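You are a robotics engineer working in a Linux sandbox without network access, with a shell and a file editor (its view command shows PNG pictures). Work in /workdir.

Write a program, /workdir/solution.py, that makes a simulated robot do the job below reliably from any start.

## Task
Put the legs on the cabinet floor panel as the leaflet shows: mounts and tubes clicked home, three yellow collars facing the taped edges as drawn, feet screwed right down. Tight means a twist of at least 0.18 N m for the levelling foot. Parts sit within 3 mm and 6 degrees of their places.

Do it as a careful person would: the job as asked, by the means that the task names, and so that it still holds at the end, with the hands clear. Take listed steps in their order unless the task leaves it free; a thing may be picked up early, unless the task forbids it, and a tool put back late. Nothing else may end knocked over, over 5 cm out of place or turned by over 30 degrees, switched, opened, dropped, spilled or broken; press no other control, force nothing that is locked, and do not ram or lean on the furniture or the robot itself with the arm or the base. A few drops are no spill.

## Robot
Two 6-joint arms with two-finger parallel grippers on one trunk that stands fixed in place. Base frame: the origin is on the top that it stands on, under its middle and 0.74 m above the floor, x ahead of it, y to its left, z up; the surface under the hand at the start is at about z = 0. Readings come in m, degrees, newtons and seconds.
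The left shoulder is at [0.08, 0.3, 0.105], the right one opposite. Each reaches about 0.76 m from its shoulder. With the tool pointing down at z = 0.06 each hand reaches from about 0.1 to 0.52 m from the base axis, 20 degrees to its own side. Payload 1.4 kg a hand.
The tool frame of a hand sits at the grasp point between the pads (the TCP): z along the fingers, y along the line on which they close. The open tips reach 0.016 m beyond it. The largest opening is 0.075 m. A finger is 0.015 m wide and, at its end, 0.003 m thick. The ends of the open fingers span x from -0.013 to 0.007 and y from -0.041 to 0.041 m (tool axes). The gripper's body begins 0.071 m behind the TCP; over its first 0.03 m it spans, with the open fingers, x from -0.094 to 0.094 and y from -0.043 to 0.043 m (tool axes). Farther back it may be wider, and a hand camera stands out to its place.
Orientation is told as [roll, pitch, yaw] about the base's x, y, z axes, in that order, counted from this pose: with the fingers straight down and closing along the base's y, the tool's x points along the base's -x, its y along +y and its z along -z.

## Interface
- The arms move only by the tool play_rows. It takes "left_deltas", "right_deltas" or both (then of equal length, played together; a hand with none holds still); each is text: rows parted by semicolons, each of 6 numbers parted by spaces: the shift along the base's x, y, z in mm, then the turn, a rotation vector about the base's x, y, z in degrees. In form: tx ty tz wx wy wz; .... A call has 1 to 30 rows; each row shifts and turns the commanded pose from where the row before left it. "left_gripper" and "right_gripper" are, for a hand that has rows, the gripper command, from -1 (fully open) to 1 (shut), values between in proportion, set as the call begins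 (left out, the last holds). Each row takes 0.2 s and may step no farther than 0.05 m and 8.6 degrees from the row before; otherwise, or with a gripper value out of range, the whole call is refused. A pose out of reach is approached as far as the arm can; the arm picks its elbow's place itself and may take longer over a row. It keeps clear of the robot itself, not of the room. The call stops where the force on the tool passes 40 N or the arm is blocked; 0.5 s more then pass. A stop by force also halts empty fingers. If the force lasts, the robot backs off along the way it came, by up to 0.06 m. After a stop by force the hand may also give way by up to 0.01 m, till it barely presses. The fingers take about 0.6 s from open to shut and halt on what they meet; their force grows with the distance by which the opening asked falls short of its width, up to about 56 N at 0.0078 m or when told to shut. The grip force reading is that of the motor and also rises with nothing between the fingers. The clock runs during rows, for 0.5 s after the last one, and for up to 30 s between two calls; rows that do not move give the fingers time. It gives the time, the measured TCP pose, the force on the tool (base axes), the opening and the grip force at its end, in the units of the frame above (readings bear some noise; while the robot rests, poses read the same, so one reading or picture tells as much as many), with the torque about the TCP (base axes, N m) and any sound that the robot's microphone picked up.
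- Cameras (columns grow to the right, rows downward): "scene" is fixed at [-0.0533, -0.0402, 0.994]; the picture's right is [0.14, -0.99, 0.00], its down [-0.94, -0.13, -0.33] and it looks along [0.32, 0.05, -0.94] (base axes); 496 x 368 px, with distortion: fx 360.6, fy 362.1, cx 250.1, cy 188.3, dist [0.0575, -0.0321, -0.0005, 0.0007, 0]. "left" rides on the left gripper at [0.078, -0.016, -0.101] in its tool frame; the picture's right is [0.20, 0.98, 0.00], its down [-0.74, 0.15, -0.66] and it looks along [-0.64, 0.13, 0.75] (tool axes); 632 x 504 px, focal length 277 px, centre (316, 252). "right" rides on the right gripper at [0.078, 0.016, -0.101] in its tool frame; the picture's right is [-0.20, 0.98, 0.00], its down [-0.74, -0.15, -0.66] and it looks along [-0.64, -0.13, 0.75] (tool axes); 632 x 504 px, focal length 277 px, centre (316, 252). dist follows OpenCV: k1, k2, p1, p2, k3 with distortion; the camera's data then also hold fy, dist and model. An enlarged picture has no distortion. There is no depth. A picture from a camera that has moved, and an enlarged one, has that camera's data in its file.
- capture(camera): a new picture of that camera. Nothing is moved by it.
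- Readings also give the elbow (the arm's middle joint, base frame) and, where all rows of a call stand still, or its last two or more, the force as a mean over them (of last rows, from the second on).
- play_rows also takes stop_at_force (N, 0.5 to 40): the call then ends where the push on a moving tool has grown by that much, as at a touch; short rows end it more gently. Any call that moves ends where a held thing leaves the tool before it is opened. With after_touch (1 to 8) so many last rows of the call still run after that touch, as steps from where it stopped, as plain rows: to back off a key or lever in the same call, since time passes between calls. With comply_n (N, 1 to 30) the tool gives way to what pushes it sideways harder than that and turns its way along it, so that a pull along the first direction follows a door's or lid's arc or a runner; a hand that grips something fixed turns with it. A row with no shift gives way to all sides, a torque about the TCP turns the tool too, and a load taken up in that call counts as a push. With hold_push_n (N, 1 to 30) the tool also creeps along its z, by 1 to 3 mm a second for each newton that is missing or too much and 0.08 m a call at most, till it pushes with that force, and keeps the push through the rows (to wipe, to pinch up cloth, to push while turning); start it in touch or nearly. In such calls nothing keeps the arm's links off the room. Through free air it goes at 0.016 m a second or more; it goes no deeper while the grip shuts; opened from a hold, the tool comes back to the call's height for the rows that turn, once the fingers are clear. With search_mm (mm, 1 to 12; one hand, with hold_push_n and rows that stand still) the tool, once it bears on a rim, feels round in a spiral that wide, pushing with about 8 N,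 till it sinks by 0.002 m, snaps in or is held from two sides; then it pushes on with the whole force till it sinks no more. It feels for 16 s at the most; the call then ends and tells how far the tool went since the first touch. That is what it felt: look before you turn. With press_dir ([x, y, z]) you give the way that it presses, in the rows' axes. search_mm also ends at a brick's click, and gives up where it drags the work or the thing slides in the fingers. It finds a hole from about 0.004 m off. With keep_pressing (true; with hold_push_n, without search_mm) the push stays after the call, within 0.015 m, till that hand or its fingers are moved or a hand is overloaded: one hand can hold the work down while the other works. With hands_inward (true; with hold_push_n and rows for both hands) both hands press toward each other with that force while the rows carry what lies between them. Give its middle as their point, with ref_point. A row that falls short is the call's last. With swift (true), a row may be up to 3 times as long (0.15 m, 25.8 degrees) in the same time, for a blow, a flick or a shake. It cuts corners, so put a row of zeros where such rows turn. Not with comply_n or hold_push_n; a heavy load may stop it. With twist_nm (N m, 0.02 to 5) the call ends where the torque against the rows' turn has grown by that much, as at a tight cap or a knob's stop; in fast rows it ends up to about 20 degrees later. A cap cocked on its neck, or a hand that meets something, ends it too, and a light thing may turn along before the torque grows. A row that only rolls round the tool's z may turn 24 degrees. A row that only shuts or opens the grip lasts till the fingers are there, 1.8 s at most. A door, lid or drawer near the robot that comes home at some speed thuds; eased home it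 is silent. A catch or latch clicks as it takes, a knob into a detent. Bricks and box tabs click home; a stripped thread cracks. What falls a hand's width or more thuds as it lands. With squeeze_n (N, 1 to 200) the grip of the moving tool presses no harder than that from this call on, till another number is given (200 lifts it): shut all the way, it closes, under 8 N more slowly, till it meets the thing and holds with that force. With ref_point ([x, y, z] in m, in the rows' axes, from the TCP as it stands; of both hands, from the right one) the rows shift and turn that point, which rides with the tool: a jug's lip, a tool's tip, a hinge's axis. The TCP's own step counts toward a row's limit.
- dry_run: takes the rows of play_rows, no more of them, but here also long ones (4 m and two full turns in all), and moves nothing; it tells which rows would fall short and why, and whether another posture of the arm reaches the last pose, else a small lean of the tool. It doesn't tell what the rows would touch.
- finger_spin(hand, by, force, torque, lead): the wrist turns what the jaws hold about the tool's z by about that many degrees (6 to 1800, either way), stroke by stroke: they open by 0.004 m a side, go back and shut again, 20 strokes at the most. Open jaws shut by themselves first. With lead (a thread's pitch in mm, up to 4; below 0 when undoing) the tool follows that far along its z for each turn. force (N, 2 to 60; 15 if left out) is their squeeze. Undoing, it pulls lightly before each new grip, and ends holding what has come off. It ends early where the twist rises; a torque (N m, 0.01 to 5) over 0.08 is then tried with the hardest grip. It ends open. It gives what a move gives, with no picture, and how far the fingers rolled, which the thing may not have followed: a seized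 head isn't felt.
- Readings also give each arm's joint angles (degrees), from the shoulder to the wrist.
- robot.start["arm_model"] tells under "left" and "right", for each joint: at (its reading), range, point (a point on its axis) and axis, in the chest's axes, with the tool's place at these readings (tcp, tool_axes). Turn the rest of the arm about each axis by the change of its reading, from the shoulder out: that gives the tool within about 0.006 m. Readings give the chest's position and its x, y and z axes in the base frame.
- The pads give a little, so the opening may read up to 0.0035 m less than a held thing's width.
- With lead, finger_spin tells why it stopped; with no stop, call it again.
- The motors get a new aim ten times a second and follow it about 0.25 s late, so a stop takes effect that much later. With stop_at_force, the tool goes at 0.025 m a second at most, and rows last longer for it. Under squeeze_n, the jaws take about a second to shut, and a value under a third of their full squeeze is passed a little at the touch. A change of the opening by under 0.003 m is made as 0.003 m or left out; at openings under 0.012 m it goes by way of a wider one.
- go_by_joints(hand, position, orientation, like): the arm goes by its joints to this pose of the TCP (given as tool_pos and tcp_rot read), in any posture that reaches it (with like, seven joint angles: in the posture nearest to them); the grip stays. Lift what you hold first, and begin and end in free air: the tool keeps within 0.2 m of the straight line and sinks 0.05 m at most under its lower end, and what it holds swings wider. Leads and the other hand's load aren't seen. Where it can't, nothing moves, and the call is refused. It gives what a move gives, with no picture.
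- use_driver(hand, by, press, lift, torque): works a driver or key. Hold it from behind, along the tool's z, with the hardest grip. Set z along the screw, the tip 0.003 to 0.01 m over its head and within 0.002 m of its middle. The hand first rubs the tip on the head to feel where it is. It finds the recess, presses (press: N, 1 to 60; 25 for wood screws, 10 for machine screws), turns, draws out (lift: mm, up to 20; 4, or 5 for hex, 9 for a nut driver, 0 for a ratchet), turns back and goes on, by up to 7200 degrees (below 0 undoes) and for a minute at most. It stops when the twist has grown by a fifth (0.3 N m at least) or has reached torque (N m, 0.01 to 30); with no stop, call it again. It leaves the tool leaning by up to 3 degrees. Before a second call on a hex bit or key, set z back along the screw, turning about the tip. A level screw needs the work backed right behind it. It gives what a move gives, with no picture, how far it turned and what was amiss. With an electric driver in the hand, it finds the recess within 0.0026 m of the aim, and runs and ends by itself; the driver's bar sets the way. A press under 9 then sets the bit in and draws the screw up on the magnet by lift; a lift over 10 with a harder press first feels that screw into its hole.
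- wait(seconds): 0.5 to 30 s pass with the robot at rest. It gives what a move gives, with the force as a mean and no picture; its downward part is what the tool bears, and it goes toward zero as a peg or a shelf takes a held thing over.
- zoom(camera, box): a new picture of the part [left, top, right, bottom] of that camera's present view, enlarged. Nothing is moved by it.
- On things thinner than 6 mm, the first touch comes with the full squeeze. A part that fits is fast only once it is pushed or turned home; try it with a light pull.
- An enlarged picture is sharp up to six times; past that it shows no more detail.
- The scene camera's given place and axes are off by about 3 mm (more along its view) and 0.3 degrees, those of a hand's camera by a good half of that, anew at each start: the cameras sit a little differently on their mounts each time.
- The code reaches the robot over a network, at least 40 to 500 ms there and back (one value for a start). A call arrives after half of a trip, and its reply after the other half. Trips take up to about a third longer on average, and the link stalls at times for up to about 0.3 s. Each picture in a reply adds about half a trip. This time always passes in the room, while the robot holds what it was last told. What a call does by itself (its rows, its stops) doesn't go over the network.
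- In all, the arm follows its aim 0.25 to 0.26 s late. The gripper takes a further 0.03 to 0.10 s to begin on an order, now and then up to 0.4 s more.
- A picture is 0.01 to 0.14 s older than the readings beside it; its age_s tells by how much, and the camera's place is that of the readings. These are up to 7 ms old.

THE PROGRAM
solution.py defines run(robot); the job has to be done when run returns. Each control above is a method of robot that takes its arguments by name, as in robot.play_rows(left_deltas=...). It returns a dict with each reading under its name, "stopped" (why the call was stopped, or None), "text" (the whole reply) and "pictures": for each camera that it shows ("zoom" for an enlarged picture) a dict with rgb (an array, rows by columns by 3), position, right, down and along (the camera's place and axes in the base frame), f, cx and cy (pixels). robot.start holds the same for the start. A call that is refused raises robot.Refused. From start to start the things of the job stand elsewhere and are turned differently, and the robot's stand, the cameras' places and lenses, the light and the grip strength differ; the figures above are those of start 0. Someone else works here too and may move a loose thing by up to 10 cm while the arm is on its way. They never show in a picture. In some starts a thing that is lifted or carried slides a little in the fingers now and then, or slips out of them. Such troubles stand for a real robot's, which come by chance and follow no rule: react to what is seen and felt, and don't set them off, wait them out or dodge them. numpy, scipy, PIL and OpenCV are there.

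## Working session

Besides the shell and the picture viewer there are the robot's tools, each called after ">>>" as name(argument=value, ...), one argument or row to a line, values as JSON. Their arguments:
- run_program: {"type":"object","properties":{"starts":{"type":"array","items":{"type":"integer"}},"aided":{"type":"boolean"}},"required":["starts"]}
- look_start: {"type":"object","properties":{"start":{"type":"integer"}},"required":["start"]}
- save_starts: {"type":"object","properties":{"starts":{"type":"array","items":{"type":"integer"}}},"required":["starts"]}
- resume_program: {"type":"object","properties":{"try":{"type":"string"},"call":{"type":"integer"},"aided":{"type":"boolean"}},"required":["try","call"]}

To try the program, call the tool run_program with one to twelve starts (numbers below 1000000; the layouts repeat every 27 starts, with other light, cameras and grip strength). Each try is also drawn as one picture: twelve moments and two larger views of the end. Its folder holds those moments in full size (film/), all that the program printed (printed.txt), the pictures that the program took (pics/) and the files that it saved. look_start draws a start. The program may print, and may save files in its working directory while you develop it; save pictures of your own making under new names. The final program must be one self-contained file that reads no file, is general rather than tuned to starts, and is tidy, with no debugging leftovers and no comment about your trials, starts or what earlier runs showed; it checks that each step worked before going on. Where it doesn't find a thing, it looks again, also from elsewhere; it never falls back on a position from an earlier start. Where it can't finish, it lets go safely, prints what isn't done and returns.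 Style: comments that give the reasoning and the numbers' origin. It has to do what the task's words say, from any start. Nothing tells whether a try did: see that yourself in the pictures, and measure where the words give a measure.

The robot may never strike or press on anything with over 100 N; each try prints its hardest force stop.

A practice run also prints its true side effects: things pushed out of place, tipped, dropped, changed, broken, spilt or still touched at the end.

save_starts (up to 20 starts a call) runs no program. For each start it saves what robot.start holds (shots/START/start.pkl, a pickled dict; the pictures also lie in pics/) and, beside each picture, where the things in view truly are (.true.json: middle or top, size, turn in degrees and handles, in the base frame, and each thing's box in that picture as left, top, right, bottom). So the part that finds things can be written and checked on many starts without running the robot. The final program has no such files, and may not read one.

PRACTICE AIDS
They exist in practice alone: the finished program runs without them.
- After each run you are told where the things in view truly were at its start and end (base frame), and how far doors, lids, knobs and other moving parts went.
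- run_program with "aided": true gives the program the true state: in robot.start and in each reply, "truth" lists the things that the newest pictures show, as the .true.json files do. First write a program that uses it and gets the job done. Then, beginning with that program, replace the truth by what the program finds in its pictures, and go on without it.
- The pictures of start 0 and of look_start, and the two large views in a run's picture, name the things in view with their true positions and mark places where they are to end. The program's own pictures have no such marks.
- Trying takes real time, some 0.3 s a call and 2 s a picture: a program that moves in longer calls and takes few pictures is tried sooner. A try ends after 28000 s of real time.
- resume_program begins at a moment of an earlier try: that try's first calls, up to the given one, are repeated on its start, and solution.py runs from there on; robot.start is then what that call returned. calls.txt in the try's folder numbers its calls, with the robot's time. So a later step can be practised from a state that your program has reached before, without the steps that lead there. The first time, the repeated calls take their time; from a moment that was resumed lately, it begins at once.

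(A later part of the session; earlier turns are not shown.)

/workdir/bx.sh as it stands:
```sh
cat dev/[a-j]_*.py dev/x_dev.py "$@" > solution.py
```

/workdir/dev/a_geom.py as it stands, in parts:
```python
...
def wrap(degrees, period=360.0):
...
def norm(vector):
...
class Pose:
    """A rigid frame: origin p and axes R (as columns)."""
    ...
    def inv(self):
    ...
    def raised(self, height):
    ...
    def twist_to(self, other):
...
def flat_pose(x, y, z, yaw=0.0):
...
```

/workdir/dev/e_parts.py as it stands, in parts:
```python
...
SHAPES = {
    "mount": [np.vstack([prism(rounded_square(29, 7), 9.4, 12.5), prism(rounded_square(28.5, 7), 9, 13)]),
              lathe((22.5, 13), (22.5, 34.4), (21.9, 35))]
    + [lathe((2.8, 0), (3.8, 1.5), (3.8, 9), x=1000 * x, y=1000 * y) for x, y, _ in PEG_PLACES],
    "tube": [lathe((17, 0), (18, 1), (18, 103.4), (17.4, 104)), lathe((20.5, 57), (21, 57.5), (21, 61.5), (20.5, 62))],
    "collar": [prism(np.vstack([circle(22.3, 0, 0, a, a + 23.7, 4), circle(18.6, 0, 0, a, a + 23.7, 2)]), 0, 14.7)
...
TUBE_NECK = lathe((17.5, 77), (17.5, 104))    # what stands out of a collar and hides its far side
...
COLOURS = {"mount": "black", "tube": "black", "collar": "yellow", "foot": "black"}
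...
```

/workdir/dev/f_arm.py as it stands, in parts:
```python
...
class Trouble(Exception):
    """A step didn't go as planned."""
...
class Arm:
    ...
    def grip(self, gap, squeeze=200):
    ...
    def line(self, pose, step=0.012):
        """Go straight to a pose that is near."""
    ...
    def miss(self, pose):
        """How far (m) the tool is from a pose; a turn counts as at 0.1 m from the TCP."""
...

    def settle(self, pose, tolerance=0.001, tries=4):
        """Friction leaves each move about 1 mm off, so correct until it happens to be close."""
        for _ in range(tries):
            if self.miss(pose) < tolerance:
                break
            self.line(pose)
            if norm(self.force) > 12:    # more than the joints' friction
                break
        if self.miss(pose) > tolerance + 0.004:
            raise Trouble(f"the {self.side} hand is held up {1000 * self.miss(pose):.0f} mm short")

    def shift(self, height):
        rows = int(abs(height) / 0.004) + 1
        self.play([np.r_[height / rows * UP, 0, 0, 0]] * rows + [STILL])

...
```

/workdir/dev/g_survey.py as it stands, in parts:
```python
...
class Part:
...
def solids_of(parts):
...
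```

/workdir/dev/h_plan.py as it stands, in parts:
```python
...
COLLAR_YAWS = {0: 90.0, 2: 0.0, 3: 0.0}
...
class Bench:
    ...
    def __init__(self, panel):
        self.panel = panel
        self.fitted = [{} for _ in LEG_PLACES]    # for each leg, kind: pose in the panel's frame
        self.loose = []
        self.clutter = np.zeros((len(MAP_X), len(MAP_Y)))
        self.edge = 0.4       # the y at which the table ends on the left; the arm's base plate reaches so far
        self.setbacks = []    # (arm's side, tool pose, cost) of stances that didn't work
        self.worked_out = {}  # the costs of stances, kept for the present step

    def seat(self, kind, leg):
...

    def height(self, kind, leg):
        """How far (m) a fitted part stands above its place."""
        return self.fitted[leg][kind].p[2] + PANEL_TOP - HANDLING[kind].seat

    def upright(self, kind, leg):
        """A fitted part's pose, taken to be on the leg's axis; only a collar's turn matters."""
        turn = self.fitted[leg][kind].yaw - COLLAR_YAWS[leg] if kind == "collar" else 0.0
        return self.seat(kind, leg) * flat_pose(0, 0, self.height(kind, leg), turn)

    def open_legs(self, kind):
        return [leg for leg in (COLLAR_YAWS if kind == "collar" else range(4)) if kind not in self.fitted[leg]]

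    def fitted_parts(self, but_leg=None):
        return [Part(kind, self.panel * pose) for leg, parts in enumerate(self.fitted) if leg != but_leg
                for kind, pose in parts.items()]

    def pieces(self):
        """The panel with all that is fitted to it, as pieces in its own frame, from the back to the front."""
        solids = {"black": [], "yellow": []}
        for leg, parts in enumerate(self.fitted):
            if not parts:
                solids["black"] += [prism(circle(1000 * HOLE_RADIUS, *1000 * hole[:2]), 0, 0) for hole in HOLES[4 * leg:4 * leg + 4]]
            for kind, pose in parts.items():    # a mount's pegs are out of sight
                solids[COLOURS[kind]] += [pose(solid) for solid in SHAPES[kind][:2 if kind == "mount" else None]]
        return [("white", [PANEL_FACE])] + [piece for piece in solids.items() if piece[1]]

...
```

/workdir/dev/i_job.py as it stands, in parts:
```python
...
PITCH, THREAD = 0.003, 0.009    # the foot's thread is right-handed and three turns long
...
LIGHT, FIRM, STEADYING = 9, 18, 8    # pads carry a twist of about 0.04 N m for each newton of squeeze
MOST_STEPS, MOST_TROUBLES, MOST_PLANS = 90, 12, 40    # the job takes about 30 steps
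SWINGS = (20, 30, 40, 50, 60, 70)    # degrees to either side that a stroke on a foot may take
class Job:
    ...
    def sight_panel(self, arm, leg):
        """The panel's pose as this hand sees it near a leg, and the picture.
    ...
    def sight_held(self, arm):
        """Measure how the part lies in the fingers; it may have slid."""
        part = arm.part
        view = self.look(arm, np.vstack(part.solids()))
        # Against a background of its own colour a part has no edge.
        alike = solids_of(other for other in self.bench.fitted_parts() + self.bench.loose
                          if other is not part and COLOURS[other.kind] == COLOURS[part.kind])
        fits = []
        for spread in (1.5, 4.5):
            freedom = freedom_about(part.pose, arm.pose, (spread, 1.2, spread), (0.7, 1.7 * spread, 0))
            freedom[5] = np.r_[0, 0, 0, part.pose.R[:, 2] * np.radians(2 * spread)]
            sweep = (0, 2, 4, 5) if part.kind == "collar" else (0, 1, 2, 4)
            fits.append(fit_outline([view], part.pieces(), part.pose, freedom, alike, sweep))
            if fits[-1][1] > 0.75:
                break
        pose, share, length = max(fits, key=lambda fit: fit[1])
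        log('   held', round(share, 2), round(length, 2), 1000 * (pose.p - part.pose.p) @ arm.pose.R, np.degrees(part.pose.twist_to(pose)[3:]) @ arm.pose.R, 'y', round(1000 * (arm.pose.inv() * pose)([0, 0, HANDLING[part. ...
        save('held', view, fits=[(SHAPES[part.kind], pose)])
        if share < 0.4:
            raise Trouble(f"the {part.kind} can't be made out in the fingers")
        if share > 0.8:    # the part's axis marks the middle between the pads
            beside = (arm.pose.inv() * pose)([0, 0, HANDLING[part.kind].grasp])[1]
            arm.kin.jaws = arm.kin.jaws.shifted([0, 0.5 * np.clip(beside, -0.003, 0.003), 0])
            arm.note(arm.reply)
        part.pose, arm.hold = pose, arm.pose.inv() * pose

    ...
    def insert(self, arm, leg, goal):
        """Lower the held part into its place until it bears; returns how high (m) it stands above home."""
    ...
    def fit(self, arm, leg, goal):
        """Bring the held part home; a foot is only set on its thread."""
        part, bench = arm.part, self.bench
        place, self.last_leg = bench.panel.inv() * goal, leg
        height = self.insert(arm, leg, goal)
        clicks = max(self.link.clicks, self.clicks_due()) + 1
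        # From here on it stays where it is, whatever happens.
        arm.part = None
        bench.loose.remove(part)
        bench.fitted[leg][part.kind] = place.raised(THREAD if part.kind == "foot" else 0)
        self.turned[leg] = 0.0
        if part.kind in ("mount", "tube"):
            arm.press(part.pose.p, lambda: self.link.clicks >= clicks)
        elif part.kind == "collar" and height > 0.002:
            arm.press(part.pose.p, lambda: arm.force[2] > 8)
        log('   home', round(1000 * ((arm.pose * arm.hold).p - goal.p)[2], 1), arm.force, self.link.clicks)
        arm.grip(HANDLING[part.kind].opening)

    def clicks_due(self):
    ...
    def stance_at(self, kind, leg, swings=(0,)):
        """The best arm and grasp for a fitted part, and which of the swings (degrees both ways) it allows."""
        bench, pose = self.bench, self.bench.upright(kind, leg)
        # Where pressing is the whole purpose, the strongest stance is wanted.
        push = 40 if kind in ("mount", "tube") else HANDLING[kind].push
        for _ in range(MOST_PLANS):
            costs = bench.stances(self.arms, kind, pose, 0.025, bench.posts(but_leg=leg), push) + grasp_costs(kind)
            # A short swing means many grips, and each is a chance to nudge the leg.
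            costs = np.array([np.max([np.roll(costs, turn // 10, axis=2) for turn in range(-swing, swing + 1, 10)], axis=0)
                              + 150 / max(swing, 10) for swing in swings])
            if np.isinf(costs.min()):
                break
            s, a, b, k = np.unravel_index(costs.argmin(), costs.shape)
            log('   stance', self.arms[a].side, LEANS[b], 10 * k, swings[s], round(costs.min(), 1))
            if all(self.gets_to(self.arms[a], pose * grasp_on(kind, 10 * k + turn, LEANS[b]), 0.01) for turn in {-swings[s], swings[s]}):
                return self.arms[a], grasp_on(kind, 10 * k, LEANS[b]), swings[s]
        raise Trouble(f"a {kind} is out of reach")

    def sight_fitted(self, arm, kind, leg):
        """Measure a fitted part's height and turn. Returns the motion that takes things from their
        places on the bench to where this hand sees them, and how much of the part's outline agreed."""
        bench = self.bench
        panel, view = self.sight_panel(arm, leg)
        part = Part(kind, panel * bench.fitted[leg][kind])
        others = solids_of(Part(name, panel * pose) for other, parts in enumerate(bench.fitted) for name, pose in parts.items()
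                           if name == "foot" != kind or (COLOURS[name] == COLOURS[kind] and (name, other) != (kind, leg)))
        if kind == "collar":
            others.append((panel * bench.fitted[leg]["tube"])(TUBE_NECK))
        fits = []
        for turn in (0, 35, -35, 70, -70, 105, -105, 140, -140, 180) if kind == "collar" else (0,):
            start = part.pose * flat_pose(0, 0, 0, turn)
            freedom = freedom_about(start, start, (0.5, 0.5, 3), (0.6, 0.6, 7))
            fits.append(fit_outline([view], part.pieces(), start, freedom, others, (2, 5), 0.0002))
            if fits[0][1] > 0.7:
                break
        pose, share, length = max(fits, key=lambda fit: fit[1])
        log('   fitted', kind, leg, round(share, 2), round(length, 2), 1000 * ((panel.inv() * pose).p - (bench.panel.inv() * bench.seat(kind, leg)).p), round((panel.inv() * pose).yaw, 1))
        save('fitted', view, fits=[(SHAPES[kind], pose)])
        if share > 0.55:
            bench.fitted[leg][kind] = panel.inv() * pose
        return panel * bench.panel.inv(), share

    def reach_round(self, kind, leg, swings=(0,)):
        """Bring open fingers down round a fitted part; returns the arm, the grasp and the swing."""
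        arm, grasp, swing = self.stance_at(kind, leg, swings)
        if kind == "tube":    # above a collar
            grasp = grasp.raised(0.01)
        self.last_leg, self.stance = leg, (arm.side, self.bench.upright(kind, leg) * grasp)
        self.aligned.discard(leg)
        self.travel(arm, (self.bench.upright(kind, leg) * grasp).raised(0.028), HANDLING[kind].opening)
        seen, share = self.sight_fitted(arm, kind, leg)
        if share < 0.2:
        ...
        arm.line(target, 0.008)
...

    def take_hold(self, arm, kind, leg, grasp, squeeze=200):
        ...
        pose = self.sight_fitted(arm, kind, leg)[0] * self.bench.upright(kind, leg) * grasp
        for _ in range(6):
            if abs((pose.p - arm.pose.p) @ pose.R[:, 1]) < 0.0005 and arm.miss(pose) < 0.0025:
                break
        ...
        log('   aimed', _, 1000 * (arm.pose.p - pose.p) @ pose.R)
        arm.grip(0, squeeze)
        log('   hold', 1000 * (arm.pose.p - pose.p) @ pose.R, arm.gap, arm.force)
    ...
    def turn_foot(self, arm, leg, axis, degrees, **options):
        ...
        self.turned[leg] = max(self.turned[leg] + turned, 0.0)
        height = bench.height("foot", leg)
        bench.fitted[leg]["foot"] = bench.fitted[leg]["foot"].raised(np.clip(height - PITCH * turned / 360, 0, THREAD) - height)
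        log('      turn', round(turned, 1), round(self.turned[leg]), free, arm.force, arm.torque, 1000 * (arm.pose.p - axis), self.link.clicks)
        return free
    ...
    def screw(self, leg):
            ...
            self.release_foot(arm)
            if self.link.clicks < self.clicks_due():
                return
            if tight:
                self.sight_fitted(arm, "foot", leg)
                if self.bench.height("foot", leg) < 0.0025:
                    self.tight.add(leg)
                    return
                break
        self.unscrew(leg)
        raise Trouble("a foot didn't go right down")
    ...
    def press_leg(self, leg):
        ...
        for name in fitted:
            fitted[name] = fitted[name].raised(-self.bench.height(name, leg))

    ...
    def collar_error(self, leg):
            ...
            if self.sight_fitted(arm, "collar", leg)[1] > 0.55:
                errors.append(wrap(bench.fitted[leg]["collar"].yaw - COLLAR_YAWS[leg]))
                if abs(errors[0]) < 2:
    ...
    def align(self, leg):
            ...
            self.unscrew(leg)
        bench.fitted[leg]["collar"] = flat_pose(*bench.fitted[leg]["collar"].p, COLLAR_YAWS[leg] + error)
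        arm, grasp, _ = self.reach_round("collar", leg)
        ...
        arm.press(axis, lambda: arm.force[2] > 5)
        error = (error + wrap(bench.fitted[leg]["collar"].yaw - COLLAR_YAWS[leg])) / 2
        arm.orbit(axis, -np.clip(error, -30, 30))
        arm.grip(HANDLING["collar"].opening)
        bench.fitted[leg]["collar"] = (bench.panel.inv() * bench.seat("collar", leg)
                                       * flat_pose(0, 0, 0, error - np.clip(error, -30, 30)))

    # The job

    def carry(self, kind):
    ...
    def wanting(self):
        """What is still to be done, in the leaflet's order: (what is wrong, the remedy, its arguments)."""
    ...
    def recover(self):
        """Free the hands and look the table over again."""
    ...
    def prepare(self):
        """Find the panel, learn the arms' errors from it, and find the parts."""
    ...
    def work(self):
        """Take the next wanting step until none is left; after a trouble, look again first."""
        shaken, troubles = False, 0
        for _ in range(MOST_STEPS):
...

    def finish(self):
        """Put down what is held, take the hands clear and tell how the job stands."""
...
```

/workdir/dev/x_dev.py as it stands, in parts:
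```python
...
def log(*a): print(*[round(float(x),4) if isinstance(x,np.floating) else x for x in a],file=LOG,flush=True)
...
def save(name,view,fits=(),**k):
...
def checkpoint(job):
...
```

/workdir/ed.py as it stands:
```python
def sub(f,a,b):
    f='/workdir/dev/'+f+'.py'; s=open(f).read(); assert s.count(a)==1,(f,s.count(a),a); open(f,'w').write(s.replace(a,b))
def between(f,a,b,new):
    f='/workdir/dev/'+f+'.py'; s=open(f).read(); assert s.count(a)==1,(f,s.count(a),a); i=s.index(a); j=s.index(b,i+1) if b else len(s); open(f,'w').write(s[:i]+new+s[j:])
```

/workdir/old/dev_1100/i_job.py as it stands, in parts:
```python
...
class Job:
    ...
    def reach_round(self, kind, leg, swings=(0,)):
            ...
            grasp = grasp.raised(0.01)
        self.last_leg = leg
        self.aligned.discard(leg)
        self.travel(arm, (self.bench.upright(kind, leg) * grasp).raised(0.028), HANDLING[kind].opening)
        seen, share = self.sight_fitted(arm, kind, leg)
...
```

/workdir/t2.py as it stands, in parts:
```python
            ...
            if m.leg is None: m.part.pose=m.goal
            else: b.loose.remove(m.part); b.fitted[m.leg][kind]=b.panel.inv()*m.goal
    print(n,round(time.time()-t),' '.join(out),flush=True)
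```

```bash
cd /workdir && cp -r dev old/dev_1500 && python3 - <<'E'
from ed import *
between('f_arm','    def settle(','    def shift','''    def settle(self, pose, tolerance=0.001, tries=4, off_centre=1.0):
        """Friction leaves each move about 1 mm off, so correct until it happens to be close.

        off_centre (m) is a limit of its own along the line on which the fingers close."""
        for _ in range(tries):
            if self.miss(pose) < tolerance and abs((pose.p - self.pose.p) @ pose.R[:, 1]) < off_centre:
                break
            self.line(pose)
            if norm(self.force) > 12 and _:    # more than the joints' friction
                break
        if self.miss(pose) > min(tolerance, 0.002) + 0.004:
            log('   held up', _, self.pose.twist_to(pose) * np.repeat([1000, 57.3], 3), self.force, np.degrees(self.q), self.reply['text'][-200:])
            raise Trouble(f"the {self.side} hand is held up {1000 * self.miss(pose):.0f} mm short")

'''.replace(" and _:",":").replace("min(tolerance, 0.002) + 0.004","tolerance + 0.004"))
between('i_job','        for _ in range(6):\n            if abs((pose.p','        arm.grip(0, squeeze)','''        arm.settle(pose, 0.0025, 6, off_centre=0.0005)
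        log('   aimed', 1000 * (arm.pose.p - pose.p) @ pose.R, np.degrees(pose.twist_to(arm.pose)[3:]))
''')
# fitted parts are kept relative to their seats
sub('h_plan',"# for each leg, kind: pose in the panel's frame","# for each leg, kind: its height and turn, as a pose in its seat's frame")
between('h_plan','    def height(','    def open_legs','''    def height(self, kind, leg):
        """How far (m) a fitted part stands above its seat."""
        return self.fitted[leg][kind].p[2]

    def pose_of(self, kind, leg):
        return self.seat(kind, leg) * self.fitted[leg][kind]

''')
sub('h_plan','''[Part(kind, self.panel * pose) for leg, parts in enumerate(self.fitted) if leg != but_leg
                for kind, pose in parts.items()]''','''[Part(kind, self.pose_of(kind, leg)) for leg, parts in enumerate(self.fitted) if leg != but_leg for kind in parts]''')
sub('h_plan','''            for kind, pose in parts.items():    # a mount's pegs are out of sight
''','''            for kind in parts:    # a mount's pegs are out of sight
                pose = self.panel.inv() * self.pose_of(kind, leg)
''')
s=open('dev/i_job.py').read().replace('bench.upright(','bench.pose_of('); open('dev/i_job.py','w').write(s)
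sub('i_job','''        place, self.last_leg = bench.panel.inv() * goal, leg
        height = self.insert(arm, leg, goal)
''','''        self.last_leg = leg
        height = self.insert(arm, leg, goal)
''')
sub('i_job','place.raised(THREAD if part.kind == "foot" else 0)','Pose().raised(THREAD if part.kind == "foot" else 0)')
between('i_job','        panel, view = self.sight_panel(arm, leg)\n        part = Part(kind, panel','        fits = []\n        for turn in (0, 35','''        panel, view = self.sight_panel(arm, leg)
        seen = panel * bench.panel.inv()
        part = Part(kind, seen * bench.pose_of(kind, leg))
        others = solids_of(Part(name, seen * bench.pose_of(name, other)) for other, parts in enumerate(bench.fitted) for name in parts
                           if name == "foot" != kind or (COLOURS[name] == COLOURS[kind] and (name, other) != (kind, leg)))
        if kind == "collar":
            others.append((seen * bench.pose_of("tube", leg))(TUBE_NECK))
''')
between('i_job',"        log('   fitted', kind",'    def reach_round','''        offset = (seen * bench.seat(kind, leg)).inv() * pose
        log('   fitted', kind, leg, round(share, 2), round(length, 2), 1000 * offset.p, round(offset.yaw, 1))
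        save('fitted', view, fits=[(SHAPES[kind], pose)])
        if share > 0.55:
            bench.fitted[leg][kind] = flat_pose(0, 0, max(offset.p[2], 0), offset.yaw if kind == "collar" else 0)
        return seen, share

''')
sub('i_job','''        height = bench.height("foot", leg)
        bench.fitted[leg]["foot"] = bench.fitted[leg]["foot"].raised(np.clip(height - PITCH * turned / 360, 0, THREAD) - height)
''','''        bench.fitted[leg]["foot"] = Pose().raised(np.clip(bench.height("foot", leg) - PITCH * turned / 360, 0, THREAD))
''')
sub('i_job','''            fitted[name] = fitted[name].raised(-self.bench.height(name, leg))''','''            fitted[name] = Pose(R=fitted[name].R)''')
sub('i_job','errors.append(wrap(bench.fitted[leg]["collar"].yaw - COLLAR_YAWS[leg]))','errors.append(bench.fitted[leg]["collar"].yaw)')
sub('i_job','flat_pose(*bench.fitted[leg]["collar"].p, COLLAR_YAWS[leg] + error)','flat_pose(0, 0, bench.height("collar", leg), error)')
sub('i_job','(error + wrap(bench.fitted[leg]["collar"].yaw - COLLAR_YAWS[leg])) / 2','error + wrap(bench.fitted[leg]["collar"].yaw - error) / 2')
between('i_job','        bench.fitted[leg]["collar"] = (bench.panel.inv() * bench.seat','\n    # The job','''        bench.fitted[leg]["collar"] = flat_pose(0, 0, 0, error - np.clip(error, -30, 30))
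''')
sub('i_job','''                    self.tight.add(leg)
''','''                    self.tight.add(leg)
                    if len(self.tight) == 4:    # work on one leg may have nudged another's collar
                        self.aligned.clear()
''')
sub('i_job','''            if self.link.clicks < self.clicks_due():
                return
            if tight''','''            if self.link.clicks < self.clicks_due():
                self.bench.setbacks.append((*self.stance, 5.0))
                return
            if tight''')
between('i_job','        shaken, troubles = False, 0','    def finish','''        shaken, troubles = False, []
        for _ in range(MOST_STEPS):
            checkpoint(self)
            self.stance = None
            try:
                if not self.prepared:
                    self.prepare()
                elif shaken:
                    self.recover()
                shaken = False
                if not self.wanting():
                    return
                _, remedy, arguments = self.wanting()[0]
                self.bench.worked_out.clear()
                remedy(*arguments)
            except Trouble as trouble:
                print(f"Looking again: {trouble}.")
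                log('TROUBLE', trouble)
                if self.stance and not isinstance(trouble, Moved):
                    self.bench.setbacks.append((*self.stance, 15.0))
                shaken = True
                troubles.append((str(trouble), len(self.wanting())))
                if len(troubles) > MOST_TROUBLES or troubles.count(troubles[-1]) > MOST_REPEATS:
                    return

''')
sub('i_job','MOST_STEPS, MOST_TROUBLES, MOST_PLANS = 90, 12, 40','MOST_STEPS, MOST_TROUBLES, MOST_REPEATS, MOST_PLANS = 90, 15, 4, 40')
E
grep -n "fitted\[" dev/[a-j]_*.py | cut -c1-190; sed -i 's/b.fitted\[m.leg\]\[kind\]=b.panel.inv()\*m.goal/b.fitted[m.leg][kind]=Pose()/' t2.py; sh bx.sh; python3 -c "import solution"; (python3 t2.py 10 15 16 & python3 t2.py 17 18 19; wait)
```

```text
dev/h_plan.py:71:        return self.fitted[leg][kind].p[2]
dev/h_plan.py:74:        return self.seat(kind, leg) * self.fitted[leg][kind]
dev/h_plan.py:77:        return [leg for leg in (COLLAR_YAWS if kind == "collar" else range(4)) if kind not in self.fitted[leg]]
dev/i_job.py:312:        bench.fitted[leg][part.kind] = Pose().raised(THREAD if part.kind == "foot" else 0)
dev/i_job.py:365:            bench.fitted[leg][kind] = flat_pose(0, 0, max(offset.p[2], 0), offset.yaw if kind == "collar" else 0)
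dev/i_job.py:412:        bench.fitted[leg]["foot"] = Pose().raised(np.clip(bench.height("foot", leg) - PITCH * turned / 360, 0, THREAD))
dev/i_job.py:477:        del bench.fitted[leg]["foot"]
dev/i_job.py:483:        fitted = self.bench.fitted[leg]
dev/i_job.py:491:            fitted[name] = Pose(R=fitted[name].R)
dev/i_job.py:495:        for leg in sorted(range(4), key=lambda leg: (leg != self.last_leg, "foot" in self.bench.fitted[leg])):
dev/i_job.py:496:            if self.link.clicks < self.clicks_due() and self.bench.fitted[leg]:
dev/i_job.py:512:                errors.append(bench.fitted[leg]["collar"].yaw)
dev/i_job.py:525:        if abs(error) < (4.5 if "foot" in bench.fitted[leg] else 3) and bench.height("collar", leg) < 0.0028:
dev/i_job.py:528:        if "foot" in bench.fitted[leg]:
dev/i_job.py:530:        bench.fitted[leg]["collar"] = flat_pose(0, 0, bench.height("collar", leg), error)
dev/i_job.py:534:        error = error + wrap(bench.fitted[leg]["collar"].yaw - error) / 2
dev/i_job.py:537:        bench.fitted[leg]["collar"] = flat_pose(0, 0, 0, error - np.clip(error, -30, 30))
dev/i_job.py:565:                         if "foot" in bench.fitted[leg] and leg not in self.tight]
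dev/i_job.py:567:                         if "collar" in bench.fitted[leg] and leg not in self.aligned]
17 82 m3L0:0.2[19] m2L0:0.2[20] m1L8:0.2[52] m0L20:0.8[34] t2R8:0.1[80] t0R20:0.7[100] t3R25:1.0[116] t1L30:1.5[100] c3L8:0.5[110] c2L15:0.6[104] c0L35:2.9[221] f2R15:0.4[20] f3L8:0.8[148] f1L15:1.2[102] f0R25:1.2[20]
10 124 m1L0:0.2[35] m2L0:0.2[16] m0L15:0.5[22] m3L-35:4.7[10] t2R8:0.1[73] t0R15:0.5[82] t3R25:1.0[119] t1L35:2.2[109] c2L20:1.3[104] c3L8:0.5[120] c~L8:4.3[199] c0R20:0.9[114] f3L8:0.2[88] f2R15:0.4[15] f0R20:0.7[43] f1L20:0.7[104]
18 129 m1L0:0.0[17] m2L0:0.2[13] m0L15:0.9[89] m3L-14:1.7[11] t2R8:0.1[74] t0R15:0.4[90] t3R25:1.2[102] t1L35:2.1[120] c3L8:0.2[78] c2L15:0.6[99] c~L15:4.4[185] c0R15:1.1[203] f3L15:0.5[106] f2R8:0.6[106] f0R15:0.7[24] f1L20:0.8[97]
15 93 m2L0:0.3[23] m0L8:0.3[41] m1L0:0.4[31] m3L0:0.5[56] t2R15:0.4[87] t3L20:0.7[92] t1L30:1.5[98] t0R30:1.9[130] c3L8:0.2[97] c2L8:0.5[107] c0L25:2.3[216] f3L8:0.3[106] f1L15:0.4[98] f2L15:0.4[84] f0L20:0.7[101]
16 97 m2L0:0.2[23] m0L8:0.4[52] m1L-14:1.7[69] m3L-35:4.0[10] t2R8:0.1[75] t0R15:0.4[94] t3R20:0.7[103] t1R30:1.9[120] c3L8:0.2[85] c2L15:0.7[114](17) c0L20:4.7[198] f2R8:0.2[48] f0R15:0.4[18] f1L15:0.5[119] f3R25:1.3[101]
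19 117 m2L8:0.2[23] m3L-7:0.2[16] m0L15:0.6[28] m1L0:1.2[52] t2R8:0.1[78] t0R15:0.4[75] t3R20:0.7[78] t1L30:1.5[105] c3L8:0.5[99] c2L15:0.8[76] c~L0:4.4[188] c0L25:1.2[125] f2R8:0.3[54] f1L15:0.6[116] f3L20:0.9[130] f0R20:1.1[107]
```

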